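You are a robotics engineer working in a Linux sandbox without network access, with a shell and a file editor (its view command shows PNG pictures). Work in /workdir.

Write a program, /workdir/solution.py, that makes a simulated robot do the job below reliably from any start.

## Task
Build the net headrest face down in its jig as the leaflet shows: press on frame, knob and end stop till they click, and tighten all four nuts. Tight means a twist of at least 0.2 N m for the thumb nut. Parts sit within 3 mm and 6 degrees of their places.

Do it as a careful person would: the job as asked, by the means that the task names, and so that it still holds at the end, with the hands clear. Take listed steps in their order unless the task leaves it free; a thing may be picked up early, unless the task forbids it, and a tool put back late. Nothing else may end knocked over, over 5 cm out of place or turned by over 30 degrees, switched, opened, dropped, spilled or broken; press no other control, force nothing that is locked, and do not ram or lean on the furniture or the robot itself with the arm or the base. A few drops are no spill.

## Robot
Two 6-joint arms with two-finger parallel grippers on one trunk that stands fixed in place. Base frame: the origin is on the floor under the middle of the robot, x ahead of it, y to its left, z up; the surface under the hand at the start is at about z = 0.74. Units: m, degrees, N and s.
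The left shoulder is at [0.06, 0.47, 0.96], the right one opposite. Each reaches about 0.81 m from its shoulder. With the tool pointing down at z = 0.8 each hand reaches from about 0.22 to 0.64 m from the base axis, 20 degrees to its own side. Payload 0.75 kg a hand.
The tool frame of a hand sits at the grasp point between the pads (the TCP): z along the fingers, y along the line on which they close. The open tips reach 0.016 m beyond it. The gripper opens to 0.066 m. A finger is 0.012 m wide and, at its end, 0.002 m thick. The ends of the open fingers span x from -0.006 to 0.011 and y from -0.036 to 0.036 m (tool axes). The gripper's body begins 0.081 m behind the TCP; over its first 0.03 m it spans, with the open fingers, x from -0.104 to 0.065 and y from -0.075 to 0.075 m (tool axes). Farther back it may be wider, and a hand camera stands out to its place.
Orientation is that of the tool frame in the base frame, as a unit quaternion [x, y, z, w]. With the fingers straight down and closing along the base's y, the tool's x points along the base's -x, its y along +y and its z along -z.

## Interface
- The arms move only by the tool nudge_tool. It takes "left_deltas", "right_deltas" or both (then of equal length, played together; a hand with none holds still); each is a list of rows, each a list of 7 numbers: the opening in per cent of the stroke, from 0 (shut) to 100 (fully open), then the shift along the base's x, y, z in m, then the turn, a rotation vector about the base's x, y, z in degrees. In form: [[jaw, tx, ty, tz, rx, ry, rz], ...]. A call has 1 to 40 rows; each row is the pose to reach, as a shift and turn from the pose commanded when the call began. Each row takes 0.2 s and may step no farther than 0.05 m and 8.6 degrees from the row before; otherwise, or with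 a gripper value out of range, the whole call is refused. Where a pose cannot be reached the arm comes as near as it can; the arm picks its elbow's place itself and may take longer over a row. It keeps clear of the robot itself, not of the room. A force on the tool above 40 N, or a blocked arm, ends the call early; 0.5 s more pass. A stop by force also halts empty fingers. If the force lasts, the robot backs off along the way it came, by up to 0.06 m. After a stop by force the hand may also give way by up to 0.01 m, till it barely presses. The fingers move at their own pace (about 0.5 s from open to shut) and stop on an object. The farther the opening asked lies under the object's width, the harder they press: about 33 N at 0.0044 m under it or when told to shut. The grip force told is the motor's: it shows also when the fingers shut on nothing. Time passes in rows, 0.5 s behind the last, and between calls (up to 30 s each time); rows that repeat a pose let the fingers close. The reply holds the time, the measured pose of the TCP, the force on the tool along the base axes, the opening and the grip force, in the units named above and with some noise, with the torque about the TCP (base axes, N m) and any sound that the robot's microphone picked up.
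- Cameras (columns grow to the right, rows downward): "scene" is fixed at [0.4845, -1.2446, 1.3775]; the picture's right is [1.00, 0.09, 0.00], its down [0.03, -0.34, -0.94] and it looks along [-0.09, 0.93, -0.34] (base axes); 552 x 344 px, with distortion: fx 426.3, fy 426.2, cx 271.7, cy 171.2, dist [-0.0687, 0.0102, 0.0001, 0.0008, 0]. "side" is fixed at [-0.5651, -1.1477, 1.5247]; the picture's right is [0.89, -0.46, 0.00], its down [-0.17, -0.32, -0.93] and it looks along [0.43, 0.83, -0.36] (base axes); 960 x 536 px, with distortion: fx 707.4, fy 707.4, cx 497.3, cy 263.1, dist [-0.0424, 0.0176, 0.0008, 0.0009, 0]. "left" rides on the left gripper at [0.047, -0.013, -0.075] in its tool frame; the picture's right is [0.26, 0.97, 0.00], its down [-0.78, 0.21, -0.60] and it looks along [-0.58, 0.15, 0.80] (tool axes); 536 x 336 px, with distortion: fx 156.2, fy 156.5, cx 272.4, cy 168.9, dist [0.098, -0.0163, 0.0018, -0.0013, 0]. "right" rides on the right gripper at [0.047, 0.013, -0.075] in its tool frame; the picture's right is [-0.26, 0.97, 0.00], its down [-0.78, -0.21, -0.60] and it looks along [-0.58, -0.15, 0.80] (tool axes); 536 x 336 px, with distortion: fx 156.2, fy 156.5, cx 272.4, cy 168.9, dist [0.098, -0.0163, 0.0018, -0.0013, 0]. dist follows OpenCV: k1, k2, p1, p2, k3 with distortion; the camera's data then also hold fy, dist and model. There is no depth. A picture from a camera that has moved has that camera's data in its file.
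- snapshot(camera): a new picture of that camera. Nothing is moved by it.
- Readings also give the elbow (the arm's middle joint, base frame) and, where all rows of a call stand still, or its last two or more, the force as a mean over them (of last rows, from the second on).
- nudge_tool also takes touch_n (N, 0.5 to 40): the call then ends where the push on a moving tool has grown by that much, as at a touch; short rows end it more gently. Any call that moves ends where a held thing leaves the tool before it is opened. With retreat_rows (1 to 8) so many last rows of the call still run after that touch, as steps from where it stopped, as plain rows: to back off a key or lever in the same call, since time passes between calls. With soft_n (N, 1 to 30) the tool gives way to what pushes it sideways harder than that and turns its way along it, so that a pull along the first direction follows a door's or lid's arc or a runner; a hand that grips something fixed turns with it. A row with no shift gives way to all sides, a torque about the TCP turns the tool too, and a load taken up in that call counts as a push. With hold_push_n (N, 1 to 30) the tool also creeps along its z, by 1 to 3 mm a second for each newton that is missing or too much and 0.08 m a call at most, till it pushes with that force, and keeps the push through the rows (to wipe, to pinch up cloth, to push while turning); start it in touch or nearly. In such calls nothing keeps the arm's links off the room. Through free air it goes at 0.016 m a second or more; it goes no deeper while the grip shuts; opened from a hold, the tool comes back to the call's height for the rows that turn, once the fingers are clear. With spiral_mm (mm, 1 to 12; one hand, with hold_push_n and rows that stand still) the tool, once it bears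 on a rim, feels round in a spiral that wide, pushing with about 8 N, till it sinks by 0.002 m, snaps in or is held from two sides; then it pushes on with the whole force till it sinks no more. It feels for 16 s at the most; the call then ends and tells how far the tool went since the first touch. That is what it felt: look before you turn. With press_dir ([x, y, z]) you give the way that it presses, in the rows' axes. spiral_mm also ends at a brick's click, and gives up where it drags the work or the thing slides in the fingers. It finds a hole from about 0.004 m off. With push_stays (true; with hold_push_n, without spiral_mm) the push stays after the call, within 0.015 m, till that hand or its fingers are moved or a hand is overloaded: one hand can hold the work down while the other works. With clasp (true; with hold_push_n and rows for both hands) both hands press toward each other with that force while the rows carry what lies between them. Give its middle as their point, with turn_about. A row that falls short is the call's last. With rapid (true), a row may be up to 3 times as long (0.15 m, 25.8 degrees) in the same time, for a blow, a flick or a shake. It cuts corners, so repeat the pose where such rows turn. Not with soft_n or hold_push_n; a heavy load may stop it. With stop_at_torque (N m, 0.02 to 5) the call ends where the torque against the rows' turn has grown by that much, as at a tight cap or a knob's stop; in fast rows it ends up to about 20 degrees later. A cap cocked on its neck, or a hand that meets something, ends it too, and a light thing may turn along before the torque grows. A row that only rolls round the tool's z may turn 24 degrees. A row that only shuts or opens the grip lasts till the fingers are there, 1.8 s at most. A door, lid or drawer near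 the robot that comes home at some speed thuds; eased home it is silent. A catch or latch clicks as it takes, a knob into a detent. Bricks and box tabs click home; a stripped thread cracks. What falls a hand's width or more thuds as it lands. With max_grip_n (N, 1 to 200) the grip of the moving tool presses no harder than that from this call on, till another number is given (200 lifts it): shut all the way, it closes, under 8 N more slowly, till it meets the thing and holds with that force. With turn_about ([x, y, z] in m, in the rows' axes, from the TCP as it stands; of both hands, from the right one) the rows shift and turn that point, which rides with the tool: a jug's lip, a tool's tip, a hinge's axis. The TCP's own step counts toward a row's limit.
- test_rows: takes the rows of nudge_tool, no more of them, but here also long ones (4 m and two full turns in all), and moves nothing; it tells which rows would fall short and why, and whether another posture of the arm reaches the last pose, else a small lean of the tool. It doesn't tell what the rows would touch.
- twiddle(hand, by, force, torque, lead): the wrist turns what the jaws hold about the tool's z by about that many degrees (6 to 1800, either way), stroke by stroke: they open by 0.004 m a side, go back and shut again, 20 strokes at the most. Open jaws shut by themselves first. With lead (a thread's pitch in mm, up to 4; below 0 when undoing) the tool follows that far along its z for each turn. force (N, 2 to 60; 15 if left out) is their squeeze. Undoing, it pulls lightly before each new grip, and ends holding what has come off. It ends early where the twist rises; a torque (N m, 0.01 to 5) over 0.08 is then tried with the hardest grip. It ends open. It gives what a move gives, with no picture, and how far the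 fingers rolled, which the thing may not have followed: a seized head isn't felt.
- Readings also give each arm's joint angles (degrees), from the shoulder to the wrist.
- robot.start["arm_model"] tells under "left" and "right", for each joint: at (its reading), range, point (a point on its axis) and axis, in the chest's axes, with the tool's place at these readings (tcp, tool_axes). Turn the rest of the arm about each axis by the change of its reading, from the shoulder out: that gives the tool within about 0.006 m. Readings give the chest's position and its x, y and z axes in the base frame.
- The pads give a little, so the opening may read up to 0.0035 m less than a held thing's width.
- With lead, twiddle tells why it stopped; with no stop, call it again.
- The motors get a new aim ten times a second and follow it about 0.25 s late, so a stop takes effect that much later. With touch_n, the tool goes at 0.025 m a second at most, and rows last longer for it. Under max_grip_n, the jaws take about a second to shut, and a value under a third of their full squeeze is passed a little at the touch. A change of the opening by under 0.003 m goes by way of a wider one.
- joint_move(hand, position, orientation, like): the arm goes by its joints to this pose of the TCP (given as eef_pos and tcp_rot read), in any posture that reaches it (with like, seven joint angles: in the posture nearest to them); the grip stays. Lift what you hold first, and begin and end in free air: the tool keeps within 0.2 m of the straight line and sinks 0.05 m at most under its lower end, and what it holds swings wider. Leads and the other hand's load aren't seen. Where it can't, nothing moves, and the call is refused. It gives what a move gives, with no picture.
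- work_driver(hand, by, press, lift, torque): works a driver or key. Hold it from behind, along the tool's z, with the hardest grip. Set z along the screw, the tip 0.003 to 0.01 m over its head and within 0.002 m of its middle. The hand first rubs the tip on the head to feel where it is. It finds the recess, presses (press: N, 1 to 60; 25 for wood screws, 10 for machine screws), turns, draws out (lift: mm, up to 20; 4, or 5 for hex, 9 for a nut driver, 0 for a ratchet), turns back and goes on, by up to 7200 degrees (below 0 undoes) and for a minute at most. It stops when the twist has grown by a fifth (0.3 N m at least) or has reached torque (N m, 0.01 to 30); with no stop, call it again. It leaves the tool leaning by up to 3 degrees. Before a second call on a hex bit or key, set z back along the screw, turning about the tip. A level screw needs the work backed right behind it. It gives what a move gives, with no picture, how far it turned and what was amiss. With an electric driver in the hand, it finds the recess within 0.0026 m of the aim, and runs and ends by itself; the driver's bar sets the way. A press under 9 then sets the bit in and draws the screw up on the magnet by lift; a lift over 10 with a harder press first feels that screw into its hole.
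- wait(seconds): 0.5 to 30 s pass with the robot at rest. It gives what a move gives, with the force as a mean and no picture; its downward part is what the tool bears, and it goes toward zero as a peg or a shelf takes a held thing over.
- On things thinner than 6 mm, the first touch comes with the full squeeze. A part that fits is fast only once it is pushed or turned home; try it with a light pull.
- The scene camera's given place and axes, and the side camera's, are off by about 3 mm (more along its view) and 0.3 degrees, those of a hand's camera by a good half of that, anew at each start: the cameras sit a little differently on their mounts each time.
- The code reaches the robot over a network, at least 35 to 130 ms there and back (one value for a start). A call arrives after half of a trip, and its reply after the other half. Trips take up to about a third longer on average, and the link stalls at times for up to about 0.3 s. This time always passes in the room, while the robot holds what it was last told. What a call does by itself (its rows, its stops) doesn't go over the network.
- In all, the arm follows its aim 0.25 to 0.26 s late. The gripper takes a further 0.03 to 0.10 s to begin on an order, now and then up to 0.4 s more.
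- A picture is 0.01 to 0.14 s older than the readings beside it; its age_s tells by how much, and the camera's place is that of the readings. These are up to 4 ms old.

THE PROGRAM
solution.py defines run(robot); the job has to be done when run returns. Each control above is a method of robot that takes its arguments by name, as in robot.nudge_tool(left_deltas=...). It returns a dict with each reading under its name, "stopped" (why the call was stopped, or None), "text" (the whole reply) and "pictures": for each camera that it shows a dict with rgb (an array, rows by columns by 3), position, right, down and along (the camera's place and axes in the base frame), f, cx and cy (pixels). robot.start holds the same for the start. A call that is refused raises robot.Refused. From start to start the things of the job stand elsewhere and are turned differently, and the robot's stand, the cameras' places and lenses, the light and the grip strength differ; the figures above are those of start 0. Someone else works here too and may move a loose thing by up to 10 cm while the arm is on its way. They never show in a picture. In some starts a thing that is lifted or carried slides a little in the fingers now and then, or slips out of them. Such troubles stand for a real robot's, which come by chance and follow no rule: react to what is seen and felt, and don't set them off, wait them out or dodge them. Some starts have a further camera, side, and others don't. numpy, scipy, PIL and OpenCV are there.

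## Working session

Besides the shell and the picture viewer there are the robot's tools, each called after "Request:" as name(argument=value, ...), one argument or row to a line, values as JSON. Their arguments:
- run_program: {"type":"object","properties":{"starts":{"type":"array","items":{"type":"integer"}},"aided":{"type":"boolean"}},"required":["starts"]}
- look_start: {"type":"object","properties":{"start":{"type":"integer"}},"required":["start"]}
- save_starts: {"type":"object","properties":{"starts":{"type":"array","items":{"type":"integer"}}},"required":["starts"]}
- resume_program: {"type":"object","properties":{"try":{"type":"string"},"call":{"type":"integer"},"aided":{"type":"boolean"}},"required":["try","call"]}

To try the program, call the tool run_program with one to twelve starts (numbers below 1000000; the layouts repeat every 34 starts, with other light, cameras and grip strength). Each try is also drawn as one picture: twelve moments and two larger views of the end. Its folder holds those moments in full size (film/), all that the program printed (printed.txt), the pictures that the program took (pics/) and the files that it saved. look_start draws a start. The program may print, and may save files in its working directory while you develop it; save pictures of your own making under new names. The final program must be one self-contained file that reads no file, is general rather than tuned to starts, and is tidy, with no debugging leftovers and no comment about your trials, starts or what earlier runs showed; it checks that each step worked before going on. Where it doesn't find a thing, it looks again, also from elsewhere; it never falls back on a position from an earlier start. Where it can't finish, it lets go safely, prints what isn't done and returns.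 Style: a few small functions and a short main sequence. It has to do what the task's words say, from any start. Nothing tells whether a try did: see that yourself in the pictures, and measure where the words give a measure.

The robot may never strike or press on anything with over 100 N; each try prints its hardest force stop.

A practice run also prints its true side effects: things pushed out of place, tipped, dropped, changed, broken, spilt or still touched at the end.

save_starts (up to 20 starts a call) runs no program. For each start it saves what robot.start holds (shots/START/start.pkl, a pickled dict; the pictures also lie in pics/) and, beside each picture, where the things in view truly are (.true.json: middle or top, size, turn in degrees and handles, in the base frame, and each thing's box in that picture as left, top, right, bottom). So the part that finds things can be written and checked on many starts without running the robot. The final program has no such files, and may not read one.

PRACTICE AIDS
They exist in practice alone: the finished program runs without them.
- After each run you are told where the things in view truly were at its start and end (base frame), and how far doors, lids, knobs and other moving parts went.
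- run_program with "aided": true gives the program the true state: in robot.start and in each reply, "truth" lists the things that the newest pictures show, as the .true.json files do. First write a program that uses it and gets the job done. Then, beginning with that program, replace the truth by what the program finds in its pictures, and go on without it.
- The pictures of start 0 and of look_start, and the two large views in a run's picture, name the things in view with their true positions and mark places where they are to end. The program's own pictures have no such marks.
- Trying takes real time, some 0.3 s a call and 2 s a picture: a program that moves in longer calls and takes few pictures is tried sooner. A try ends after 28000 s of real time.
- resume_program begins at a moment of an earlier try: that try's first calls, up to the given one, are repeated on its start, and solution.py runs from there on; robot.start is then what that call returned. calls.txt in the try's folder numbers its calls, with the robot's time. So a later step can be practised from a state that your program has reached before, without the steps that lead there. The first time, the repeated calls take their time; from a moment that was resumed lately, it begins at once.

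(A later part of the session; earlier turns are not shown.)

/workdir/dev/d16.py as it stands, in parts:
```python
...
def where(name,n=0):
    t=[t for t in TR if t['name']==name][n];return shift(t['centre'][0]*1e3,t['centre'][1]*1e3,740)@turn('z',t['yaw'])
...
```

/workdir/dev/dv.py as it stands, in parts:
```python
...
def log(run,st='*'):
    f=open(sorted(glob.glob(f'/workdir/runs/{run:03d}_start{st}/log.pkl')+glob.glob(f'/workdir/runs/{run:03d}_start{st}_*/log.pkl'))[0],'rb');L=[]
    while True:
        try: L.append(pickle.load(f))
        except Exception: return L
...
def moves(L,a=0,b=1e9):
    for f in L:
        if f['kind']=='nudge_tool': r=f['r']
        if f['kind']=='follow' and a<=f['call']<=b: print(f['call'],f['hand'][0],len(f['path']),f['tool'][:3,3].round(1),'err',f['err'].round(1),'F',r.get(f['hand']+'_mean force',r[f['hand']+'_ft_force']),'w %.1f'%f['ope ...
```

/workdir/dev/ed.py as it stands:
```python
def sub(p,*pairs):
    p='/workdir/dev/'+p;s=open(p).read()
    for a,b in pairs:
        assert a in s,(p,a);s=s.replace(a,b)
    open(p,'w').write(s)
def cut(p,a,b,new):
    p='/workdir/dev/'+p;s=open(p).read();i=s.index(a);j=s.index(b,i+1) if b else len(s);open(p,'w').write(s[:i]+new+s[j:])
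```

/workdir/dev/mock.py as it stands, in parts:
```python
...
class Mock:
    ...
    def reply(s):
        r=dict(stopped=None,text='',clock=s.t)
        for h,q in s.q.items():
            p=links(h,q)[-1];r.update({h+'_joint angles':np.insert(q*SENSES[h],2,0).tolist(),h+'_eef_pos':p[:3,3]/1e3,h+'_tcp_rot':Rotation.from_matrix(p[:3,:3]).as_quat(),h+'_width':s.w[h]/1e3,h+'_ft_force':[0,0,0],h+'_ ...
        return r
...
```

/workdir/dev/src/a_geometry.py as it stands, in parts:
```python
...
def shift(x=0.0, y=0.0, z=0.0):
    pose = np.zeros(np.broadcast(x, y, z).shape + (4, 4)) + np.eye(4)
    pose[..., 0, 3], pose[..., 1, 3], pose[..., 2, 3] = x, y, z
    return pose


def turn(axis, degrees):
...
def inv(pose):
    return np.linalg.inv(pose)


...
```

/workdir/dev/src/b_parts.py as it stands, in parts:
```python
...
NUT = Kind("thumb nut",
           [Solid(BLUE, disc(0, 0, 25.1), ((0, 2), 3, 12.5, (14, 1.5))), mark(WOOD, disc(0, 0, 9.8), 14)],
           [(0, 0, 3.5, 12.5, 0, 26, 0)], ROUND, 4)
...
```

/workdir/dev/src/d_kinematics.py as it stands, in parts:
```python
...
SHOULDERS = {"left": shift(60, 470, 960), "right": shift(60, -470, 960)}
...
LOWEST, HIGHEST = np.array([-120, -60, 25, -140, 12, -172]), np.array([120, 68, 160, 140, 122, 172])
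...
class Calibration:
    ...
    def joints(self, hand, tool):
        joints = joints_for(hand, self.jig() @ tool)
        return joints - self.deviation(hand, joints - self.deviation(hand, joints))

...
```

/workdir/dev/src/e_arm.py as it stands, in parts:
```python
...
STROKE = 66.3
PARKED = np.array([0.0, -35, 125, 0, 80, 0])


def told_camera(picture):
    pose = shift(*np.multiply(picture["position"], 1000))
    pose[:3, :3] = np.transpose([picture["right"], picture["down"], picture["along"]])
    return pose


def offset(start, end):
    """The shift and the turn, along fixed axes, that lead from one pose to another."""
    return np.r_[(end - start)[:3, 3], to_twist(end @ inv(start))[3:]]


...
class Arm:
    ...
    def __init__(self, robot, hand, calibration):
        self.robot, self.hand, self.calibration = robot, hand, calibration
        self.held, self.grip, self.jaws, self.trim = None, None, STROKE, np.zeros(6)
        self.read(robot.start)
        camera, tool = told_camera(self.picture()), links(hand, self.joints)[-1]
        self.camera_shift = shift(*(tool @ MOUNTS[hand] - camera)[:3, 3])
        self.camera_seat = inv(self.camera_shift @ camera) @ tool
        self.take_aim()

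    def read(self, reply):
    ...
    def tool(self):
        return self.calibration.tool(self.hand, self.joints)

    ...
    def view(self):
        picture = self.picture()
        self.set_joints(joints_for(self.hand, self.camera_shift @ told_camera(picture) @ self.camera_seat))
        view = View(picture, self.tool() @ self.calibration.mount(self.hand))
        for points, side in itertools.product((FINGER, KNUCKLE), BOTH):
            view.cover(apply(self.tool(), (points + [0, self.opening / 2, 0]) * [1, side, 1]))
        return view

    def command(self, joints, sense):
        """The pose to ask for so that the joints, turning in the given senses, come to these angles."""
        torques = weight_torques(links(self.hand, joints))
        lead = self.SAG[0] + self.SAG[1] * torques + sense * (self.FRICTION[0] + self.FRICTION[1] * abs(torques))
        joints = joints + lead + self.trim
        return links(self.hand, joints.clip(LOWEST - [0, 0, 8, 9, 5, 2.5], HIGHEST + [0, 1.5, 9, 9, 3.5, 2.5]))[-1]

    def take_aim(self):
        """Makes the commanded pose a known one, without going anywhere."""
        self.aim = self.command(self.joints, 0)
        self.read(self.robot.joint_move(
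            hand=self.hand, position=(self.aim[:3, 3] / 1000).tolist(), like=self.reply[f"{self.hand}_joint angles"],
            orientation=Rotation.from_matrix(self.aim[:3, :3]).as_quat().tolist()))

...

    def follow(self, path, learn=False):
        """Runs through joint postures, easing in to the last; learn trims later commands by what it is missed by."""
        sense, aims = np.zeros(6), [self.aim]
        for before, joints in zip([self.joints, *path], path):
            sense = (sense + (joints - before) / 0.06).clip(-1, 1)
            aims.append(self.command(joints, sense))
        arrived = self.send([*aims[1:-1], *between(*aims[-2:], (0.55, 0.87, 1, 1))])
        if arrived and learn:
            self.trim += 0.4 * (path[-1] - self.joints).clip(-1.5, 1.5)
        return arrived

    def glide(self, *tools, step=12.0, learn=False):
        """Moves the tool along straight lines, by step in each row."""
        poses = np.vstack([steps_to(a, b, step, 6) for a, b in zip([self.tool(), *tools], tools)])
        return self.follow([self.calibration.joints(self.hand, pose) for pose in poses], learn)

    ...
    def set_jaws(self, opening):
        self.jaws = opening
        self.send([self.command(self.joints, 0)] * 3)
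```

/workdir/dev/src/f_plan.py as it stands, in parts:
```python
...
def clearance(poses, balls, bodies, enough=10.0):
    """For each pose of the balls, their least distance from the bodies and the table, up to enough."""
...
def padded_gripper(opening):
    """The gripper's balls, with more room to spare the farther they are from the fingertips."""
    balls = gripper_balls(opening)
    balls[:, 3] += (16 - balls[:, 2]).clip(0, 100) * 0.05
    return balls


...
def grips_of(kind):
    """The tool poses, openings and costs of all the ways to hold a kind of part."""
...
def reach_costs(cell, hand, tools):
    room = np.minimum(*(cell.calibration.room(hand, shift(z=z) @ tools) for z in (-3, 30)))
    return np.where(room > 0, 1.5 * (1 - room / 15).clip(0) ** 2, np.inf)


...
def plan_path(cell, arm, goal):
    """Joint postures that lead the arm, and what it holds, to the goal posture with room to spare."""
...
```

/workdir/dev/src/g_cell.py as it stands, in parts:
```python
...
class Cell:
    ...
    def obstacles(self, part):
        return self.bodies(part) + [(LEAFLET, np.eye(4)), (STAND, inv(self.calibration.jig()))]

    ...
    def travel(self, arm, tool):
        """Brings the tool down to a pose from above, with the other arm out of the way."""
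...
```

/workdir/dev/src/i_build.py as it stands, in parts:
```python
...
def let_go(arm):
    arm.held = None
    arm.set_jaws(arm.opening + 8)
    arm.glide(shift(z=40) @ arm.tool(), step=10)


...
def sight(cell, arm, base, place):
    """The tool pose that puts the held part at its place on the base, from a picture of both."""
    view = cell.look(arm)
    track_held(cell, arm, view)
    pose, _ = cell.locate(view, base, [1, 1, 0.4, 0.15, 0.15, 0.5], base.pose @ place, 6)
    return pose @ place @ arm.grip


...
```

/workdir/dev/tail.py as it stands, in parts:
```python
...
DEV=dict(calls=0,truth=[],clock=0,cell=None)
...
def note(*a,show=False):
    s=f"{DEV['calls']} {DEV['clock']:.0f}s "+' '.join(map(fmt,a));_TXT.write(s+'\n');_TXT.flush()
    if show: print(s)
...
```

```bash
cd /workdir/dev; cat src/g_cell.py src/i_build.py main1.py truth.py tail.py mk.sh
```

```text
# ---------------------------------------------------------------- the work cell

class Trouble(Exception):
    """A step that didn't work."""


class Part:
    def __init__(self, kind, pose):
        self.kind, self.pose, self.placed = kind, pose, False

    def body(self):
        return self.kind.shape, self.pose


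class Cell:
    """The arms and what is known of the jig and the parts."""

    def __init__(self, robot):
        self.calibration, self.parts = Calibration(), []
        self.jig = Part(JIG, np.eye(4))
        self.arms = {hand: Arm(robot, hand, self.calibration) for hand in SHOULDERS}

    def bodies(self, *without):
        return [part.body() for part in (self.jig, *self.parts) if part not in without]

    def obstacles(self, part):
        return self.bodies(part) + [(LEAFLET, np.eye(4)), (STAND, inv(self.calibration.jig()))]

    def park(self, arm):
        if np.abs(arm.joints - PARKED).max() > 5:
            arm.follow(plan_path(self, arm, PARKED))

    def travel(self, arm, tool):
        """Brings the tool down to a pose from above, with the other arm out of the way."""
        for other in self.arms.values():
            if other is not arm:
                self.park(other)
        above, there = (self.calibration.joints(arm.hand, shift(z=z) @ tool).clip(LOWEST, HIGHEST) for z in (10, 0))
        if not arm.follow(plan_path(self, arm, above) + [there], learn=True):
            raise Trouble(f"the {arm.hand} arm was stopped on its way")

    def look(self, arm):
        """Takes a picture, and improves the calibration by what it shows of the jig."""
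        view, doubt = arm.view(), self.calibration.doubt(arm.hand, arm.joints)
        reach = int(np.clip(3 + 8 * np.sqrt(np.trace(doubt[3:, 3:])), 4, 30))
        move, share, information = fit(view, [self.jig.body()], view.pose,
                                       2 * doubt + np.diag([1, 1, 1, 0.1, 0.1, 0.1]), self.bodies(self.jig), reach)
        if share > 0.55:
            self.calibration.learn(arm.hand, arm.joints, inv(move) @ view.pose, information)
            view.pose = arm.tool() @ self.calibration.mount(arm.hand)
            arm.set_joints(arm.joints)
        return view

    def locate(self, view, part, doubt, pivot=None, reach=8):
        """Where the picture shows a part, and the share of its outline that it shows there."""
        pivot = shift(*apply(part.pose, part.kind.middle)) if pivot is None else pivot
        move, share, _ = fit(view, [part.body()], pivot, doubt, self.bodies(part), reach)
        return move @ part.pose, share


# ---------------------------------------------------------------- handling

def track_held(cell, arm, view):
    """Measures how the held part sits in the fingers."""
    part, pads = arm.held, arm.tool() @ shift(*PAD)
    part.pose = arm.tool() @ inv(arm.anchor)
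    pose, share = cell.locate(view, part, [0.8, 0.6, 0.25, 1, 1.5, 1], pads)
    slid, slid_share = cell.locate(view, part, [3, 0.6, 3, 1.5, 7, 1.5], pads, 20)
    note('held', to_twist(inv(pads) @ pose @ inv(part.pose) @ pads), share, to_twist(inv(pads) @ slid @ inv(part.pose) @ pads), slid_share)
    if slid_share > share + 0.1:
        pose, arm.anchor = slid, inv(slid) @ arm.tool()
    part.pose, arm.grip = pose, inv(pose) @ arm.tool()


def pick_up(cell, plan):
    arm, part = cell.arms[plan.hand], plan.part
    arm.jaws, part.pose = plan.opening, plan.start
    clear = apply(part.pose, part.kind.balls[:, :3])[:, 2].max() - apply(part.pose @ plan.grip, PAD)[2] + 14
    for height, doubt, reach in ((clear + 50, 6, 18), (clear + 12, 2.5, 10), (clear - 3, 1.5, 8)):
        if height > clear + 20:
            cell.travel(arm, shift(z=height) @ part.pose @ plan.grip)
        else:
            arm.glide(shift(z=height) @ part.pose @ plan.grip, learn=True)
        pose, share = cell.locate(cell.look(arm), part, [doubt, doubt, 0.5, 0.25, 0.25, doubt], reach=reach)
        note('seen', offset(part.pose, pose), share)
        if share < 0.35:
            raise Trouble(f"the {part.kind.name} isn't where it was")
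        part.pose = lying(part.kind, pose)
    part.pose = pose
    arm.glide(pose @ plan.grip, step=7)
    note('at grip', offset(pose @ plan.grip, arm.tool()))
    arm.set_jaws(0)
    note('width', arm.opening, plan.width, offset(pose @ plan.grip, arm.tool()))
    if abs(arm.opening + 1.5 - plan.width) > 3.5:
        raise Trouble(f"the fingers missed the {part.kind.name}")
    pads = plan.grip @ shift(*PAD)
    slack = to_twist(inv(pose @ pads) @ arm.tool() @ shift(*PAD))
    arm.held = part
    arm.grip = arm.anchor = pads @ from_twist(slack * [1, 0, 1, 0, 1, 0]) @ inv(shift(*PAD))
    arm.glide(shift(z=30) @ arm.tool(), step=10)
    track_held(cell, arm, cell.look(arm))
    return arm


def lying(kind, pose):
    """The pose flat on the table that is nearest to the given one."""
    flat = turn("z", yaw_of(pose)) @ kind.rest
    return shift(*(apply(pose, kind.middle) - apply(flat, kind.middle))[:2]) @ flat


def let_go(arm):
    arm.held = None
    arm.set_jaws(arm.opening + 8)
    arm.glide(shift(z=40) @ arm.tool(), step=10)


def put_down(cell, plan):
    arm = pick_up(cell, plan)
    cell.travel(arm, shift(z=20) @ plan.goal @ arm.grip)
    track_held(cell, arm, cell.look(arm))
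    arm.glide(shift(z=-1) @ plan.goal @ arm.grip, step=6)
    plan.part.pose = lying(plan.part.kind, plan.part.pose)
    let_go(arm)


class Seat:
    """Where a part goes on its base, how far above that it first meets its guides and where it is let go."""

    def __init__(self, kind, base, pose, entry, sunk=0.0):
        self.kind, self.base, self.pose, self.entry, self.sunk = kind, base, pose, entry, sunk


SEATS = [Seat(PANEL, JIG, shift(0, 0, 10), 9),
         Seat(CUSHION, PANEL, shift(-28.7, 0, 2.3), 13.7, 6),
         Seat(FRAME, PANEL, shift(0, 0, 16), 9),
         Seat(TILT_PAWL, FRAME, shift(-21.3, 0, 17.3), 5.2, 1.8),
         *[Seat(LINER, FRAME, shift(-42.1, 40.1 * j, 17.3), 5.2, 1.8) for j in BOTH],
         Seat(SADDLE, JIG, shift(-149.8, 0, 56.3), 7.5),
         Seat(LIFT_PAWL, SADDLE, shift(0, 0, 8), 12),
         Seat(POST, FRAME, shift(-42.1, 0, 20.2), 16),
         *[Seat(CLAMP, FRAME, shift(-42.1, 52.3 * j, 31.7) @ turn("z", 90 - 90 * j), 26.3) for j in BOTH],
         Seat(COVER, SADDLE, shift(0, 0, 36.7), 24.3),
         *[Seat(NUT, FRAME, shift(-42.1, 64.3 * j, 44.7), 13.3) for j in BOTH],
         *[Seat(NUT, SADDLE, shift(0, 40 * j, 48), 13) for j in BOTH],
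         Seat(END_STOP, POST, shift(-178, 0, 46), 8),
         Seat(KNOB, POST, shift(-50, 0, 46), 8)]


def sight(cell, arm, base, place):
    """The tool pose that puts the held part at its place on the base, from a picture of both."""
    view = cell.look(arm)
    track_held(cell, arm, view)
    pose, _ = cell.locate(view, base, [1, 1, 0.4, 0.15, 0.15, 0.5], base.pose @ place, 6)
    return pose @ place @ arm.grip


def next_guess(misses):
    """The likeliest offset of a hole that was missed at these offsets."""
    offsets = np.mgrid[-3:3.1:0.25, -3:3.1:0.25].reshape(2, -1).T
    belief = (1 + (offsets ** 2).sum(1) / 2) ** -2.0
    for miss in misses:
        belief *= 1 - 0.6 * np.exp(-((offsets - miss) ** 2).sum(1) / 0.8)
    return offsets[belief.argmax()]


def fit_part(cell, seat):
    base = next(part for part in (cell.jig, *cell.parts) if part.kind is seat.base)
    while True:
        route = min((plan_route(cell, part, base.pose @ seat.pose, seat.sunk)
                     for part in cell.parts if part.kind is seat.kind and not part.placed),
                    key=lambda route: sum(plan.cost + DETOUR for plan in route))
        plan = route[0]
        note('plan', len(route), plan.hand, plan.cost, plan.grip[:3, 3], Rotation.from_matrix(plan.grip[:3, :3]).as_euler('ZXY', True))
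        if np.isinf(plan.cost):
            raise Trouble(f"no grip on the {seat.kind.name}")
        if len(route) == 1:
            break
        put_down(cell, plan)
    part, place = plan.part, inv(base.pose) @ plan.goal
    arm = pick_up(cell, plan)
    hover = seat.entry + 3 + 0.02 * np.abs(part.kind.balls).max()
    cell.travel(arm, shift(z=hover + 25) @ base.pose @ place @ arm.grip)
    goal = sight(cell, arm, base, place)
    arm.glide(shift(z=hover + 8) @ goal, step=8, learn=True)
    goal, misses = sight(cell, arm, base, place), []
    for attempt in range(15):
        aim = shift(*next_guess(misses))
        arm.glide(shift(z=hover + 6) @ aim @ goal, shift(z=hover) @ aim @ goal, step=7, learn=True)
        goal = sight(cell, arm, base, place)
        arm.glide(shift(z=seat.entry - 7) @ aim @ goal, step=3)
        landed = offset(goal @ inv(arm.grip), part.pose)
        note('in', aim[:2, 3], landed, seat.entry)
        if landed[2] < seat.entry - 2.7:
            break
        misses.append((aim[:2, 3] + landed[:2]) / 2)
    if part.kind is NUT:
        return nut_test(cell, arm, part, base, place, seat)
    arm.glide(shift(*offset(goal, arm.tool())[:2], seat.sunk - (0 if seat.sunk else 4)) @ goal, step=4)
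    note('down', offset(goal, arm.tool()))
    note('seen', offset(sight(cell, arm, base, place), arm.tool()))
    let_go(arm)
    part.pose, part.placed = base.pose @ seat.pose, True
    view = cell.look(arm)
    pose, share = cell.locate(view, part, [1.5, 1.5, 2, 2, 2, 1.5])
    note('rest', offset(part.pose, pose), share)
    part.pose, share = cell.locate(view, part, [1, 1, 0.01, 0.01, 0.01, 1])


def look_poses(cell, hand):
    out=[]
    for x,y,z,yaw,tilt in itertools.product((-200,-120,-40),(-90,0,90),(130,200),(-90,-45,0,45,90),(-30,-10,10,30)):
        out.append(shift(x,y,z)@turn('z',yaw)@turn('y',180-tilt))
    out=np.array(out); out=out[cell.calibration.room(hand,out)>6]
    cam=out@MOUNTS[hand]; to=unit(np.array([-60,0,10])-cam[:,:3,3])
    out=out[(to*cam[:,:3,2]).sum(1)>0.88]
    return out[clearance(out,padded_gripper(66),cell.obstacles(None),40)>39]
def boot(robot):
    cell=Cell(robot);T=robot.start['truth']
    cell.true_jig=np.array([t for t in T if t['name']=='headrest post'][0]['centre'][:2])*1e3+[45,400]
    cell.calibration.values[:2]=cell.calibration.guess[:2]=cell.true_jig
    cell.parts=[Part(NAMES[t['name']],inv(cell.calibration.jig())@true_pose(t)) for t in T]
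    for arm in cell.arms.values():
        for k in range(7):
            P=look_poses(cell,arm.hand)
            if k==0: P=P[P[:,2,3]>150]; score=[-np.linalg.norm(offset(p,shift(-160,0,200)@turn('y',190))) for p in P]
            else:
                P=P[k::5];Q=[cell.calibration.joints(arm.hand,p) for p in P]
                score=[np.log(np.linalg.det(cell.calibration.doubt(arm.hand,q)))-np.abs(q-arm.joints).max()/60 for q in Q]
            cell.travel(arm,P[np.argmax(score)]);cell.look(arm)
        note(arm.hand,len(cell.calibration.sightings),cell.calibration.values[:3],cell.calibration.values[cell.calibration.SLOTS[arm.hand]][:6])
    return cell
def run(robot):
    cell,first=restore(*RESUME) if RESUME else (boot(robot),0)
    fixup(cell)
    for step in range(first,min(LAST,len(SEATS))):
        checkpoint(cell,step)
        fit_part(cell,SEATS[step]);tell_truth(cell,SEATS[step].kind)
    checkpoint(cell,step+1)
def nut_test(cell, arm, part, base, place, seat):
    robot=arm.robot;h=arm.hand
    goal=sight(cell,arm,base,place);axis=goal@inv(arm.grip)
    arm.glide(shift(*offset(goal,arm.tool())[:2],-2)@goal,step=3);note('down',offset(axis,part.pose),np.array(arm.reply[h+'_ft_force']))
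    cell.look(arm);tell_truth(cell,NUT)
    g=grip_pose(0,0,3.5,12,0,26,0)[0][7]
    nut=part.pose;z=nut[2,3];axis=shift(*axis[:2,3]);arm.held=None;arm.set_jaws(38)
    a0=arm.joints[0]
    def T(a,z): return axis@shift(z=z)@turn('z',a0+a)@g
    arm.glide(T(0,z),T(90,z))
    for k in range(12):
        arm.set_jaws(0);z=(arm.tool()@inv(g))[2,3];w=arm.opening
        for a in (30,-30,-90):
            arm.glide(T(a,z-1));note('turn',w,arm.opening,offset(T(a,0),arm.tool()),arm.reply[h+'_wrist_torque'])
        arm.set_jaws(38);cell.look(arm)
        note([(t['foot_top_z'][0]*1e3-740,t['yaw'],t['tilt']) for t in DEV['truth'] if t['name']=='thumb nut' and t['centre'][2]>.76])
        z=(arm.tool()@inv(g))[2,3];arm.glide(T(0,z),T(90,z))
    raise Trouble('x')
_r=restore if 0 else None
def fixup(cell):
    if FLIP:
        for p in cell.parts:
            if p.kind is CLAMP: p.pose=p.pose@turn('z',180)
            if p.kind in(LINER,TILT_PAWL): p.pose=shift(z=3)@p.pose
NAMES={'net panel':PANEL,'neck cushion':CUSHION,'tilt pawl':TILT_PAWL,'collar saddle':SADDLE,'lift pawl':LIFT_PAWL,'headrest post':POST,'collar cover':COVER,'pivot liner':LINER,'pivot clamp':CLAMP,'headrest frame':FRAME,'coat knob':KNOB,'end stop':END_STOP,'thumb nut':NUT}
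def true_pose(t):
    k=NAMES[t['name']];return shift(t['centre'][0]*1e3,t['centre'][1]*1e3,740)@turn('z',t['yaw']+90+180*(k is CLAMP))@shift(90*(k is POST))@k.rest

# ---- dev only
import pickle, time, os, sys, traceback, glob
np.set_printoptions(precision=1,suppress=True,linewidth=200)
DEV=dict(calls=0,truth=[],clock=0,cell=None)
_LOG=open('log.pkl','wb');_TXT=open('notes.txt','w')
def dump(**k): pickle.dump(dict(call=DEV['calls'],**k),_LOG);_LOG.flush()
def fmt(a): return f'{a:.2f}' if isinstance(a,(float,np.floating)) else '['+' '.join(f'{x:.1f}' for x in a)+']' if isinstance(a,np.ndarray) and a.ndim==1 else str(a)
def note(*a,show=False):
    s=f"{DEV['calls']} {DEV['clock']:.0f}s "+' '.join(map(fmt,a));_TXT.write(s+'\n');_TXT.flush()
    if show: print(s)
class Proxy:
    def __init__(s,r): s._r=r;s.start=r.start;s.Refused=r.Refused
    def __getattr__(s,n):
        if n.startswith('_'): raise AttributeError(n)
        def f(**k):
            try: r=getattr(s._r,n)(**k)
            except s.Refused as e: note('REFUSED',n,str(e)[:300]);raise
            DEV['calls']+=1;DEV['clock']=r.get('clock',DEV['clock'])
            if n=='snapshot' and r.get('truth'): DEV['truth']=r['truth']
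            d={a:b for a,b in r.items() if a!='pictures'}
            dump(kind=n,args=k,r=d)
            extra=[l for l in r['text'].split('\n') if l and not l.startswith(('left','right','chest','clock'))]
            if n!='snapshot' and (r['stopped'] or extra): note('REPLY',n,r['stopped'],'|',' '.join(extra)[:400])
            return r
        return f
_fit=fit
def _name(shape): return next(k.name for k in (JIG,*KINDS) if k.shape is shape)
def fit(view,bodies,pivot,doubt,others=(),reach=8):
    out=_fit(view,bodies,pivot,doubt,others,reach)
    dump(kind='fit',pic=getattr(view,'call',None),pose=view.pose,bodies=[(_name(s),p) for s,p in bodies],others=[(_name(s),p) for s,p in others],pivot=pivot,doubt=doubt,reach=reach,move=out[0],share=out[1],by=[f.name for f in traceback.extract_stack()[-5:-1]])
    return out
_view=Arm.view
def view_(s):
    v=_view(s);v.call=DEV['calls']
    dump(kind='view',hand=s.hand,joints=s.joints,opening=s.opening,tool=s.tool(),pose=v.pose,focal=v.focal,centre=v.centre,lens=v.lens,jig=s.calibration.jig(),png=cv2.imencode('.png',v.rgb.astype('u1'),[16,1])[1],free=cv2.imencode('.png',v.free)[1])
    return v
Arm.view=view_
_follow=Arm.follow
def follow_(s,path,learn=False,*a,**k):
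    free=learn
    q0,trim=s.joints,s.trim.copy();r=_follow(s,path,free,*a,**k)
    dump(kind='follow',hand=s.hand,q0=q0,path=np.array(path),q=s.joints,aim=s.aim,trim=trim,free=free,held=s.held and s.held.kind.name,err=offset(s.calibration.tool(s.hand,path[-1]),s.tool()),tool=s.tool(),opening=s.opening)
    return r
Arm.follow=follow_
class _P(pickle.Pickler):
    def persistent_id(s,o):
        if isinstance(o,Proxy): return 'robot'
        if isinstance(o,Kind): return 'K'+o.name
        if isinstance(o,type) and globals().get(o.__name__) is o and o.__module__==Arm.__module__: return 'C'+o.__name__
class _U(pickle.Unpickler):
    def persistent_load(s,i):
        return DEV['robot'] if i=='robot' else globals()[i[1:]] if i[0]=='C' else next(k for k in (JIG,*KINDS) if k.name==i[1:])
def checkpoint(cell,step):
    with open(f"state_{DEV['calls']}.pkl",'wb') as f: _P(f).dump((cell,step,DEV['calls']))
    note('== step',step,SEATS[step].kind.name if step<len(SEATS) else '','cpu %.0f'%time.process_time())
def restore(run,call):
    cell,step,DEV['calls']=_U(open(f'/workdir/runs/{run}/state_{call}.pkl','rb')).load();return cell,step
def tell_truth(cell,kind):
    for t in DEV['truth']:
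        if NAMES.get(t['name']) is kind: note('truth',np.array(t['centre'])*1e3-[*cell.true_jig,740],t['yaw']+90,t['tilt'],np.array(t['foot_top_z'])*1e3-740)
_run=run
def run(robot):
    DEV['robot']=Proxy(robot)
    try: _run(DEV['robot'])
    except Exception: note(traceback.format_exc()[-700:],show=True)
    note('end cpu %.0f'%time.process_time())
#!/bin/bash
# mk.sh main.py "RESUME=None;LAST=3"
cd /workdir/dev; (cat src/*.py truth.py; echo "RESUME=None;LAST=99;$2"; [ -n "$1" ] && cat $1; cat tail.py) > ../solution.py; python -m py_compile ../solution.py
```

```bash
cd /workdir/dev; cat dv.py ed.py mock.py t.py top.py; ls ../runs; ls ../shots | head -50
```

```text
from lib import *
KN={k.name:k for k in (JIG,*KINDS)}
def log(run,st='*'):
    f=open(sorted(glob.glob(f'/workdir/runs/{run:03d}_start{st}/log.pkl')+glob.glob(f'/workdir/runs/{run:03d}_start{st}_*/log.pkl'))[0],'rb');L=[]
    while True:
        try: L.append(pickle.load(f))
        except Exception: return L
def mkview(l):
    v=View(dict(rgb=cv2.imdecode(l['png'],1),f=l['focal'][0],fy=l['focal'][1],cx=l['centre'][0],cy=l['centre'][1],dist=l['lens']),l['pose']);v.free=cv2.imdecode(l['free'],0);v.l=l;return v
def B(b): return [(KN[n].shape,p) for n,p in b]
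def show(L,call,size=(480,330),which=None,draw=True,pad=25,box=None):
    l=[l for l in L if l['kind']=='view' and l['call']<=call][-1];v=mkview(l);F=[f for f in L if f['kind']=='fit' and f['pic']==l['call']];P=[];txt=str(l['call'])
    for f in F:
        v.pose=f['pose'];P.append(v.project(v.outlines([(s,f['move']@p) for s,p in B(f['bodies'])],B(f['others']))[:,:3]));txt+=' %s %.2f'%(f['bodies'][0][0].split()[-1],f['share'])
    lo,hi=np.zeros(2),np.array([536.,336])
    if which is not None and len(P)>which and len(P[which]): lo,hi=P[which].min(0)-pad,P[which].max(0)+pad
    if box: lo,hi=np.array(box[:2],float),np.array(box[2:],float)
    k=(np.array(size)/(hi-lo)).min();o=np.array(size)/2-k*(lo+hi)/2
    im=cv2.warpAffine((255*(v.rgb/255)**0.75).astype('u1'),np.array([[k,0,o[0]],[0,k,o[1]]]),size,flags=cv2.INTER_CUBIC)
    for p,c in zip(P*draw,itertools.cycle([(255,255,0),(0,255,0),(255,0,255),(0,255,255)])):
        for u in (p*k+o).round().astype(int)[::1 if k>1.5 else 2]: cv2.circle(im,tuple(map(int,u)),int(k>3),c,-1)
    cv2.putText(im,txt,(3,15),0,0.5,(255,0,0),1);return im
def views(L,a=0,b=1e9): return [l['call'] for l in L if l['kind']=='view' and a<=l['call']<=b]
def fits(L,a=0,b=1e9,jig=False):
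    for f in L:
        if f['kind']=='fit' and a<=f['call']<=b and (jig or f['by'][-1]!='look'):
            print(f['call'],f['bodies'][0][0],f['by'][-2],'%.2f'%f['share'],to_twist(inv(f['pivot'])@f['move']@f['pivot']).round(1))
def moves(L,a=0,b=1e9):
    for f in L:
        if f['kind']=='nudge_tool': r=f['r']
        if f['kind']=='follow' and a<=f['call']<=b: print(f['call'],f['hand'][0],len(f['path']),f['tool'][:3,3].round(1),'err',f['err'].round(1),'F',r.get(f['hand']+'_mean force',r[f['hand']+'_ft_force']),'w %.1f'%f['opening'])
def sub(p,*pairs):
    p='/workdir/dev/'+p;s=open(p).read()
    for a,b in pairs:
        assert a in s,(p,a);s=s.replace(a,b)
    open(p,'w').write(s)
def cut(p,a,b,new):
    p='/workdir/dev/'+p;s=open(p).read();i=s.index(a);j=s.index(b,i+1) if b else len(s);open(p,'w').write(s[:i]+new+s[j:])
"""smoke test of ../solution.py on a kinematic stand-in: python mock.py START"""
import sys,os,runpy,pickle,numpy as np
os.makedirs('/tmp/mock%s'%sys.argv[1],exist_ok=True);os.chdir('/tmp/mock%s'%sys.argv[1])
G={'__name__':'sol'};exec(compile(open('/workdir/solution.py').read(),'/workdir/solution.py','exec'),G);globals().update({k:v for k,v in G.items() if k[:2]!='__'})
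class Mock:
    class Refused(Exception): pass
    def __init__(s,st):
        s.r=pickle.load(open(f'/workdir/shots/{st}/start.pkl','rb'));s.t=0
        s.q={h:np.delete(s.r[h+'_joint angles'],2)*SENSES[h] for h in SENSES};s.aim={h:links(h,q)[-1] for h,q in s.q.items()};s.w={h:66 for h in SENSES}
        import json,glob
        T=[]
        for f in glob.glob(f'/workdir/shots/{st}/pics/*.true.json'):
            t=json.load(open(f));t=t if isinstance(t,list) else next(v for v in t.values() if isinstance(v,list));T+=[x for x in t if x['centre'] not in [o['centre'] for o in T]]
        s.start=dict(s.reply(),truth=T)
    def reply(s):
        r=dict(stopped=None,text='',clock=s.t)
        for h,q in s.q.items():
            p=links(h,q)[-1];r.update({h+'_joint angles':np.insert(q*SENSES[h],2,0).tolist(),h+'_eef_pos':p[:3,3]/1e3,h+'_tcp_rot':Rotation.from_matrix(p[:3,:3]).as_quat(),h+'_width':s.w[h]/1e3,h+'_ft_force':[0,0,0],h+'_mean force':[0,0,0],h+'_wrist_torque':[0,0,0],h+'_grasp_force':0})
        return r
    def to(s,h,aim):
        c=joints_for(h,aim)
        if np.abs(links(h,c)[-1]-aim).max()>0.5 or c[1]>70 or c[4]>126 or abs(c[5])>175: print('UNREACHABLE',h,c)
        t=weight_torques(links(h,c));m=c-Arm.SAG[0]-Arm.SAG[1]*t;f=Arm.FRICTION[0]+Arm.FRICTION[1]*abs(t);s.q[h]=s.q[h].clip(m-f,m+f)
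    def nudge_tool(s,**k):
        for h in SENSES:
            last=np.zeros(7);base=s.aim[h];assert len(k.get(h+'_deltas',[]))<=40
            for row in k.get(h+'_deltas',[]):
                row=np.array(row);assert 0<=row[0]<=100 and np.linalg.norm((row-last)[1:4])<=.05;last=row;s.t+=.2
                a=from_twist([0,0,0,*row[4:]])@base;a[:3,3]=base[:3,3]+row[1:4]*1e3;s.to(h,a);s.aim[h]=a;s.w[h]=row[0]*.663 or W[0]
        s.t+=.6;return s.reply()
    def joint_move(s,hand,position,orientation,like=None):
        a=shift(*np.multiply(position,1e3));a[:3,:3]=Rotation.from_quat(orientation).as_matrix();s.aim[hand]=a;s.to(hand,a);s.t+=1.3;return s.reply()
    def wait(s,seconds): s.t+=seconds;return s.reply()
    def twiddle(s,**k): return s.reply()
    def snapshot(s,camera):
        c=links(camera,s.q[camera])[-1]@MOUNTS[camera]
        return dict(stopped=None,text='',pictures={camera:dict(s.r['pictures'][camera],position=c[:3,3]/1e3,right=c[:3,0],down=c[:3,1],along=c[:3,2])})
W=[20];_pu=G['pick_up']
def pu(cell,plan,*a,**k): W[0]=plan.width-1;return _pu(cell,plan,*a,**k)
G['pick_up']=pu;G['fit']=lambda *a,**k:(np.eye(4),0.8,np.diag([9,9,9,99,99,99.]));G['dump']=lambda **k:0
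if os.path.exists('/workdir/dev/mockx.py'): exec(open('/workdir/dev/mockx.py').read())
m=Mock(int(sys.argv[1]));G['run'](m);print('mock',sys.argv[1],'done at %.0f s, cpu %.0f'%(m.t,time.process_time()))
from lib import *
if __name__=='__main__': print('   ',' '.join(f'{s.kind.name.split()[-1][:7]:7}' for s in SEATS))
ALL=(6,11,16,24,26,33,12,4,5,19,9,18,0,1,15,25,28,8,10,13,14,17,20,21,22,23,29,30,32,27,2,3,7,31)
def fake(s):
    T=truths(s);c=Cell.__new__(Cell);c.jig=Part(JIG,np.eye(4));c.calibration=Calibration();c.calibration.values[:2]=np.array([t for t in T if t['name']=='headrest post'][0]['centre'][:2])*1e3+[47,396]
    c.parts=[Part(NAMES[t['name']],inv(c.calibration.jig())@true_pose(t)) for t in T if t['name'] in NAMES];return c
if __name__=='__main__':
  for s in eval(sys.argv[1]):
    c=fake(s);o=[];t0=time.time()
    for seat in SEATS:
        g=next(p for p in (c.jig,*c.parts) if p.kind is seat.base).pose@seat.pose
        P=[plan_route(c,p,g,seat.sunk) for p in c.parts if p.kind is seat.kind and not p.placed]
        if not P: o.append('?      ');continue
        r=min(P,key=lambda r:sum(p.cost+DETOUR for p in r));pl=r[-1];p=pl.part
        if not np.isfinite(pl.cost):
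            Q=[Plan(c,h,p,p.pose,g,seat.sunk) for h in SHOULDERS];o.append('XX'+''.join('-'if np.isinf(x.min()) else n for q in Q for n,x in (('t',q.take_costs),('p',q.put_costs)))+'X')
        else: o.append(f"{pl.hand[0]}{np.degrees(np.arcsin(-pl.grip[2,0])):+03.0f}{'/*'[len(r)-1]}{pl.cost:<2.0f}")
        p.pose=g;p.placed=True
    print(f'{s:3}',*o,'%.0f'%(time.time()-t0),flush=True)
from t import *
def top(c,centre=(-80,0),k=0.6,size=(700,300),extra=()):
    im=np.full((size[1],size[0],3),255,'u1')
    for (sh,p),col in [(b,(0,0,0)) for b in c.obstacles(None)]+[(b,(255,0,0)) for b in extra]:
        P=apply(p,sh.edges[:,:3]);u=np.c_[size[0]/2-k*(P[:,1]-centre[1]),size[1]/2-k*(P[:,0]-centre[0])].astype(int)
        u=u[(u>=0).all(1)&(u<size).all(1)];im[u[:,1],u[:,0]]=col
    return im
def upto(s,n):
    c=fake(s)
    for seat in SEATS[:n]:
        g=next(p for p in (c.jig,*c.parts) if p.kind is seat.base).pose@seat.pose
        P=[p for p in c.parts if p.kind is seat.kind and not p.placed]
        if P: P[0].pose=g;P[0].placed=True
    return c
if __name__=='__main__':
  ims=[];lab=[]
  for s,n in ((6,9),(24,9),(26,9),(18,6),(1,4),(28,4),(28,9),(2,12),(7,9)):
    c=upto(s,n)
    for p in c.parts:
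        if p.kind is SEATS[n].kind and np.isinf(min(Plan(c,h,p,p.pose,p.pose).take_costs.min() for h in SHOULDERS)):
            ims.append(top(c,p.pose[:2,3],1.5,(300,300),[p.body()]));lab.append(f'{s} {p.kind.name} {p.pose[:2,3].round()}')
  sheet(ims,5,label=lab)
002_start1
004_start0
005_start16
006_start16
007_start0
007_start1
007_start2
007_start3
008_start0
008_start1
009_start0
010_start0
010_start16
010_start3
011_start0
011_start3
012_start0
012_start16
013_start0
014_start0
014_start16
014_start27
015_start16
015_start27
016_start16
017_start16
018_start16
0
1
10
11
12
13
14
15
16
17
18
19
2
20
21
22
23
24
25
26
27
28
29
3
30
31
32
33
34
35
36
37
38
39
4
5
6
7
8
9
```

```bash
cd /workdir/dev; cat lib.py; cat ../runs/018_start16/notes.txt | cut -c1-220 | head -50; python -c "
from dv import *
L=log(18,16);moves(L,352,366)
for l in L:
    if l['kind']=='nudge_tool' and 358<=l['call']<=363: print(l['call'],np.array(list(l['args'].values())[0]).round(3)[[0,-1]],len(list(l['args'].values())[0]),l['r']['right_joint angles'],l['r']['left_joint angles'])
"
```

```text
import pickle,json,glob,time,sys
from geo import load,sheet,start
for f in sorted(glob.glob('/workdir/dev/src/*.py')): exec(compile(open(f).read(),f,'exec'))
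np.set_printoptions(precision=2,suppress=True,linewidth=200)
exec(open('/workdir/dev/truth.py').read())
def truths(s):
    out=[]
    for f in glob.glob(f'/workdir/shots/{s}/pics/*.true.json'):
        t=json.load(open(f));t=t if isinstance(t,list) else next(v for v in t.values() if isinstance(v,list))
        out+=[x for x in t if x['centre'] not in [o['centre'] for o in out]]
    return out
338 0s == step 12 thumb nut cpu 1
338 0s plan 1 left 0.08 [3.2 0.0 20.1] [-0.0 0.0 -172.0]
341 628s seen [-0.6 6.1 0.2 0.0 0.0 -0.3] 0.81
343 630s seen [-0.3 -0.3 0.2 -0.0 -0.0 -0.2] 0.76
345 632s seen [0.3 -0.1 0.1 0.0 -0.0 0.1] 0.72
346 634s at grip [1.5 -1.3 0.4 -0.2 0.0 0.0]
347 636s width 24.50 26.00 [1.8 -1.8 0.3 -0.5 0.1 -0.2]
349 638s held [-0.3 0.2 -0.0 -0.3 -0.8 0.0] 0.68 [-0.1 0.1 -0.4 -0.7 -2.2 0.0] 0.69
351 645s held [-0.5 0.4 0.0 -0.5 0.3 0.0] 0.62 [-0.7 0.4 0.3 -1.0 0.5 0.1] 0.62
353 647s held [-0.5 0.4 -0.0 -0.3 1.4 -0.0] 0.60 [-0.6 0.4 0.1 -0.6 3.6 -0.0] 0.64
355 649s held [-0.5 0.3 -0.1 -0.1 1.2 0.1] 0.57 [-0.3 0.3 -0.3 -0.2 4.5 0.1] 0.62
356 651s in [0.0 0.0] [0.2 0.4 6.7 -0.1 0.0 -0.1] 13.30
357 651s held [-0.5 0.2 -0.1 0.0 0.0 0.0] 0.57 [-0.6 0.3 -0.2 0.4 1.7 0.1] 0.62
358 653s down [-0.2 0.4 6.4 -0.2 -0.1 0.2] [7.6 -8.1 3.2]
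359 653s truth [-216.0 -237.0 7.0] -21.00 0 [0.0 14.0]
359 653s truth [-40.0 -70.0 85.0] 239.00 0 [78.0 92.0]
359 653s truth [-225.0 -408.0 7.0] -88.00 0 [0.0 14.0]
363 666s REPLY nudge_tool None | heard: pop
364 669s turn 0.00 0.00 [-27.1 1.3 56.7 2.7 3.0 -0.6] [-0.33, -0.28, 0.2]
365 672s REPLY nudge_tool stopped in row 13 (left hand): the force on the tool passed its limit at 47 N (the readings are from after the stop); the commanded pose is now the measured one | stops so far: 1, the hardest at
366 673s REPLY joint_move None | heard: snap stops so far: 1, the hardest at 47 N
366 673s turn 0.00 0.00 [-17.3 25.9 58.2 5.7 5.0 1.4] [-0.04, -0.03, 0.0]
367 677s REPLY nudge_tool stopped in row 14 (left hand): the force on the tool passed its limit at 55 N (the readings are from after the stop); the commanded pose is now the measured one | heard: pop stops so far: 2, the
368 678s REPLY joint_move None | heard: snap stops so far: 2, the hardest at 55 N
368 678s turn 0.00 0.00 [-9.4 25.9 75.8 5.2 3.6 4.8] [-0.15, -0.11, -0.01]
369 679s REPLY nudge_tool None | heard: pop stops so far: 2, the hardest at 55 N
370 679s [(81.0, 122.0, 3)]
371 686s REPLY nudge_tool None | heard: snap stops so far: 2, the hardest at 55 N
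372 688s REPLY nudge_tool None | stops so far: 2, the hardest at 55 N
373 691s REPLY nudge_tool None | stops so far: 2, the hardest at 55 N
373 691s turn 0.00 0.00 [-29.3 -0.2 55.4 2.9 3.3 -0.4] [0.04, -0.21, 0.19]
374 694s REPLY nudge_tool None | stops so far: 2, the hardest at 55 N
374 694s turn 0.00 0.00 [-14.2 22.5 59.3 4.9 4.2 2.3] [-0.71, -0.32, 0.37]
375 697s REPLY nudge_tool stopped in row 13 (left hand): the force on the tool passed its limit at 48 N (the readings are from after the stop); the commanded pose is now the measured one | heard: pop stops so far: 3, the
376 698s REPLY joint_move None | stops so far: 3, the hardest at 55 N
376 698s turn 0.00 0.00 [-10.7 29.5 64.0 6.5 4.1 6.7] [-0.1, -0.18, 0.01]
377 699s REPLY nudge_tool None | heard: snap stops so far: 3, the hardest at 55 N
378 699s []
379 707s REPLY nudge_tool None | stops so far: 3, the hardest at 55 N
380 708s REPLY nudge_tool None | stops so far: 3, the hardest at 55 N
381 711s REPLY nudge_tool None | stops so far: 3, the hardest at 55 N
381 711s turn 19.40 17.00 [-14.5 6.5 56.0 1.9 2.4 1.1] [-0.27, 0.17, 0.29]
382 713s REPLY nudge_tool stopped in row 6 (left hand): the held thing left the tool; the commanded pose is now the measured one | stops so far: 3, the hardest at 55 N stopped in row 6 (left hand): the held thing left th
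383 714s REPLY joint_move None | stops so far: 3, the hardest at 55 N
383 714s turn 19.40 0.00 [-14.4 14.9 55.5 4.7 1.7 37.7] [-0.14, -0.15, -0.03]
384 718s REPLY nudge_tool None | stops so far: 3, the hardest at 55 N
384 718s turn 19.40 0.00 [-6.2 19.6 59.6 4.0 2.8 3.0] [0.2, -0.22, 0.35]
385 720s REPLY nudge_tool None | stops so far: 3, the hardest at 55 N
386 720s [(82.0, 47.0, 5)]
387 727s REPLY nudge_tool None | stops so far: 3, the hardest at 55 N
352 l 3 [-41.  -59.9 118.2] err [ 1.8 -0.   2.4 -0.4 -0.2 -0.3] F [-7.2, 8.6, 1.1] w 24.5
354 l 2 [-42.7 -59.4 106.1] err [ 0.2  0.7 -1.7  0.4 -0.  -0.1] F [-6.1, 6.9, 0.3] w 24.5
356 l 3 [-42.8 -59.6  98. ] err [ 0.2  0.4  0.4 -0.1  0.  -0.1] F [-7.1, 8.7, 2.3] w 24.3
358 l 3 [-42.9 -59.5  97.6] err [ 0.1 -0.   8.3 -0.2 -0.1  0.2] F [7.6, -8.1, 3.2] w 24.3
362 l 40 [-66.3 -63.9  76.6] err [-23.1  -2.8 -19.5   2.5   2.8  -3.2] F [3.5, -11.2, -1.1] w 39.5
364 l 10 [-67.6 -64.2  76.2] err [-25.1  -1.1  -2.9   2.7   3.   -0.6] F [-14.7, 13.7, 3.2] w 0.0
366 l 10 [-58.9 -40.6  77.7] err [-15.3  23.4  -1.3   5.7   5.    1.4] F [-6.6, 8.0, 1.2] w 0.0
358 [[ 0.    0.   -0.    0.02 -1.88 -1.32 -0.03]
 [ 0.    0.   -0.    0.01 -2.64 -1.44  0.12]] 6 [0.0, -35.3, 0.0, 124.9, -0.1, 80.2, 0.3] [48.7, 54.6, 0.0, 45.0, 4.2, 75.2, 152.5]
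360 [[57.31 -0.    0.    0.    0.43  0.31  0.08]
 [57.31 -0.    0.    0.    0.43  0.31  0.08]] 3 [-0.1, -35.3, 0.0, 124.9, -0.1, 80.2, 0.3] [48.7, 54.5, 0.0, 45.2, 4.4, 74.8, 152.4]
361 [[ 57.31   0.     0.    -0.01   0.37   0.12  -5.91]
 [ 57.31  -0.01   0.01  -0.03   9.81   1.88 -61.64]] 40 [-0.1, -35.3, 0.0, 124.9, -0.1, 80.2, 0.3] [51.7, 70.4, 0.0, 16.7, 0.7, 98.4, 92.3]
362 [[57.31  0.    0.    0.    0.11 -0.12  1.91]
 [57.31  0.    0.    0.    0.15 -0.17  2.69]] 3 [-0.1, -35.3, 0.0, 124.9, -0.1, 80.2, 0.3] [51.9, 69.2, 0.0, 20.0, 0.6, 96.2, 94.3]
363 [[ 0.   -0.01 -0.02  0.01 -1.64 -0.3  -3.46]
 [ 0.   -0.01 -0.02  0.01 -1.64 -0.3  -3.46]] 3 [-0.1, -35.3, 0.0, 124.9, -0.1, 80.2, 0.3] [52.4, 68.8, 0.0, 20.0, 0.7, 96.3, 94.4]
```

View /workdir/dev/leaflet_flat.png

```text
read_image /workdir/dev/leaflet_flat.png failed: ret.returncode=1, ret.stderr=b'convert: the picture is 5000x3150 pixels; each side may be at most 4096\n'
```

```bash
cd /workdir/dev; cat > /tmp/e.py <<'EOF'
import sys;sys.path.insert(0,'/workdir/dev')
from ed import *
sub('src/g_cell.py',('''class Trouble(Exception):
    """A step that didn't work."""


''',''))
sub('src/e_arm.py',('''PARKED = np.array([0.0, -35, 125, 0, 80, 0])

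''','''PARKED = np.array([0.0, -35, 125, 0, 80, 0])
LIMITS = LOWEST - [0, 0, 8, 9, 5, 2.5], HIGHEST + [0, 1.5, 9, 9, 3.5, 2.5]


class Trouble(Exception):
    """A step that didn't work."""

'''),('joints.clip(LOWEST - [0, 0, 8, 9, 5, 2.5], HIGHEST + [0, 1.5, 9, 9, 3.5, 2.5])','joints.clip(*LIMITS)'),
('def follow(self, path, learn=False):','def follow(self, path, learn=False, **options):'),
('(0.55, 0.87, 1, 1))])','(0.55, 0.87, 1, 1))], **options)'),
('step=12.0, learn=False):','step=12.0, learn=False, **options):'),
('''        return self.follow([self.calibration.joints(self.hand, pose) for pose in poses], learn)''',
'''        path = np.array([self.calibration.joints(self.hand, pose) for pose in poses])
        if np.abs(path - path.clip(*LIMITS)).max() > 0.3:
            raise Trouble(f"the {self.hand} arm doesn't reach")
        return self.follow(path, learn, **options)'''),
('''                self.take_aim()
                return False''','''                why = self.reply["stopped"]
                self.take_aim()
                if options:
                    return False
                raise Trouble(f"the {self.hand} arm was held up ({why})")'''))
sub('src/g_cell.py',('''        if not arm.follow(plan_path(self, arm, above) + [there], learn=True):
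            raise Trouble(f"the {arm.hand} arm was stopped on its way")''','''        arm.follow(plan_path(self, arm, above) + [there], learn=True)'''))
sub('src/i_build.py',('52.3 * j, 31.7) @ turn("z", 90 - 90 * j), 26.3)','52.3 * j, 33) @ turn("z", 90 - 90 * j), 25)'),('64.3 * j, 44.7), 13.3)','64.3 * j, 46), 12)'),('40 * j, 48), 13)','40 * j, 49), 12)'))
cut('main1.py','def nut_test','_r=restore','''def plan_strokes(cell, nut, seat):
    grips, widths, costs = grips_of(NUT)
    yaws, options = np.arange(0, 360, 10), []
    tools = (seat @ turn("z", yaws))[:, None] @ grips
    gaps = clearance(tools, padded_gripper(widths[0] + 10), cell.obstacles(nut), 4)
    for hand in SHOULDERS:
        worst = cost = costs + reach_costs(cell, hand, tools) + np.where(gaps > 1, (1 - gaps / 4) ** 2, np.inf)
        for steps in range(1, 19):
            worst = np.maximum(worst, np.roll(cost, steps, 0))
            first, k = np.unravel_index(worst.argmin(), worst.shape)
            options.append((worst[first, k] + 40 / steps, hand, seat @ turn("z", yaws[first] - 10 * np.arange(steps + 1)) @ grips[k]))
    return min(options, key=lambda option: option[0])
def nut_test(cell, arm, part, base, place, seat):
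    goal=sight(cell,arm,base,place);axis=goal@inv(arm.grip)
    arm.glide(shift(*offset(goal,arm.tool())[:2],2)@goal,step=3)
    part.placed=True;let_go(arm);axis=shift(*axis[:3,3])
    cost,h,tools=plan_strokes(cell,part,axis);arm=cell.arms[h];note('strokes',cost,h,len(tools),tools[0][:3,2],show=True)
    arm.jaws=37;cell.travel(arm,shift(z=25)@tools[0]);arm.glide(tools[0],step=6,learn=True)
    stops=0
    for k in range(24):
        arm.set_jaws(0);e=offset(tools[0],arm.tool());w=arm.opening
        if abs(w-24.5)>2: raise Trouble('missed %s'%w)
        ok=arm.glide(*tools[1:],stop_at_torque=[.25,.25,.4,.6,1,2,2,2][stops]);r=arm.reply
        t=arm.tool();j=np.argmin([np.linalg.norm(offset(t,x)) for x in tools])
        note('turn',w,e[:3],j,offset(tools[j],t),r[h+'_wrist_torque'],r[h+'_ft_force'],r[h+'_grasp_force'])
        arm.set_jaws(37);arm.glide(*tools[j::-1],learn=True);arm.view()
        note([(t['foot_top_z'][0]*1e3-740,t['yaw'],t['tilt']) for t in DEV['truth'] if t['name']=='thumb nut' and t['centre'][2]>.76])
        stops+=not ok
        if stops>5: break
    note([t for t in DEV['truth'] if t['name']=='thumb nut' and t['centre'][2]>.76])
''')
EOF
python /tmp/e.py; sed -i 's/steps_to(a, b, step, 6)/steps_to(a, b, step, 6)/' src/e_arm.py; ./mk.sh main1.py "LAST=13;FLIP=0" && python mock.py 16 | tail -5; ./mk.sh main1.py "LAST=13;FLIP=0;RESUME=('016_start16',338)"
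```

```text
346 580s strokes 3.37 left 15 [0.1 0.0 -1.0]
mock 16 done at 975 s, cpu 24
```

Request:
resume_program(
  try="016_start16",
  call=338,
  aided=true,
)

```text
start 16: the program ran to its end; ended at 1055 s after 151 calls; force stops 0; side effects: none; picture: runs/019_start16/film.png
truly, at the start (base frame, m): net panel middle [0.43, 0.328, 0.751], turned 1.0 degrees; neck cushion middle [0.402, -0.224, 0.751], turned 174.0 degrees; tilt pawl middle [0.623, -0.411, 0.747], turned -80.0 degrees; collar saddle middle [0.56, -0.154, 0.77], turned -47.0 degrees; lift pawl middle [0.275, -0.4, 0.746], turned -56.0 degrees; headrest post middle [0.433, -0.325, 0.752], turned -90.0 degrees; collar cover middle [0.348, -0.117, 0.746], turned -60.0 degrees; pivot liner middle [0.214, -0.174, 0.748], turned -168.0 degrees; pivot clamp middle [0.365, 0.167, 0.746], turned 160.0 degrees; pivot liner middle [0.273, 0.082, 0.748], turned 165.0 degrees; pivot clamp middle [0.244, 0.181, 0.746], turned 43.0 degrees; headrest frame middle [0.404, 0.533, 0.769], turned 162.0 degrees; coat knob middle [0.303, -0.023, 0.754], turned -7.0 degrees; end stop middle [0.251, -0.114, 0.747], turned 75.0 degrees; thumb nut middle [0.262, -0.162, 0.747], turned -111.0 degrees; thumb nut middle [0.243, 0.341, 0.747], turned -6.0 degrees
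truly, at the end (base frame, m): net panel middle [0.48, 0.069, 0.761], turned -91.0 degrees; collar saddle middle [0.331, 0.071, 0.826], turned 90.0 degrees; lift pawl middle [0.332, 0.071, 0.81], turned 90.0 degrees; headrest post middle [0.348, 0.07, 0.813], turned -90.0 degrees; collar cover middle [0.331, 0.071, 0.839], turned 90.0 degrees; pivot liner middle [0.438, 0.029, 0.791], turned 89.0 degrees; pivot clamp middle [0.438, 0.017, 0.805], turned -91.0 degrees; headrest frame middle [0.48, 0.069, 0.795], turned -91.0 degrees; coat knob middle [0.303, -0.023, 0.754], turned -7.0 degrees; thumb nut middle [0.437, 0.006, 0.819], turned 96.0 degrees; leaflet middle [0.731, 0.092, 0.873], turned -91.0 degrees; chair leg middle [0.251, -0.75, 0.759], turned 90.0 degrees; chair leg middle [0.324, -0.753, 0.759], turned 91.0 degrees; chair leg middle [0.178, -0.753, 0.759], turned 89.0 degrees; chair leg middle [0.406, -0.75, 0.759], turned 89.0 degrees
363 660s strokes 3.81 left 15 [0.3 0.1 -1.0]
```

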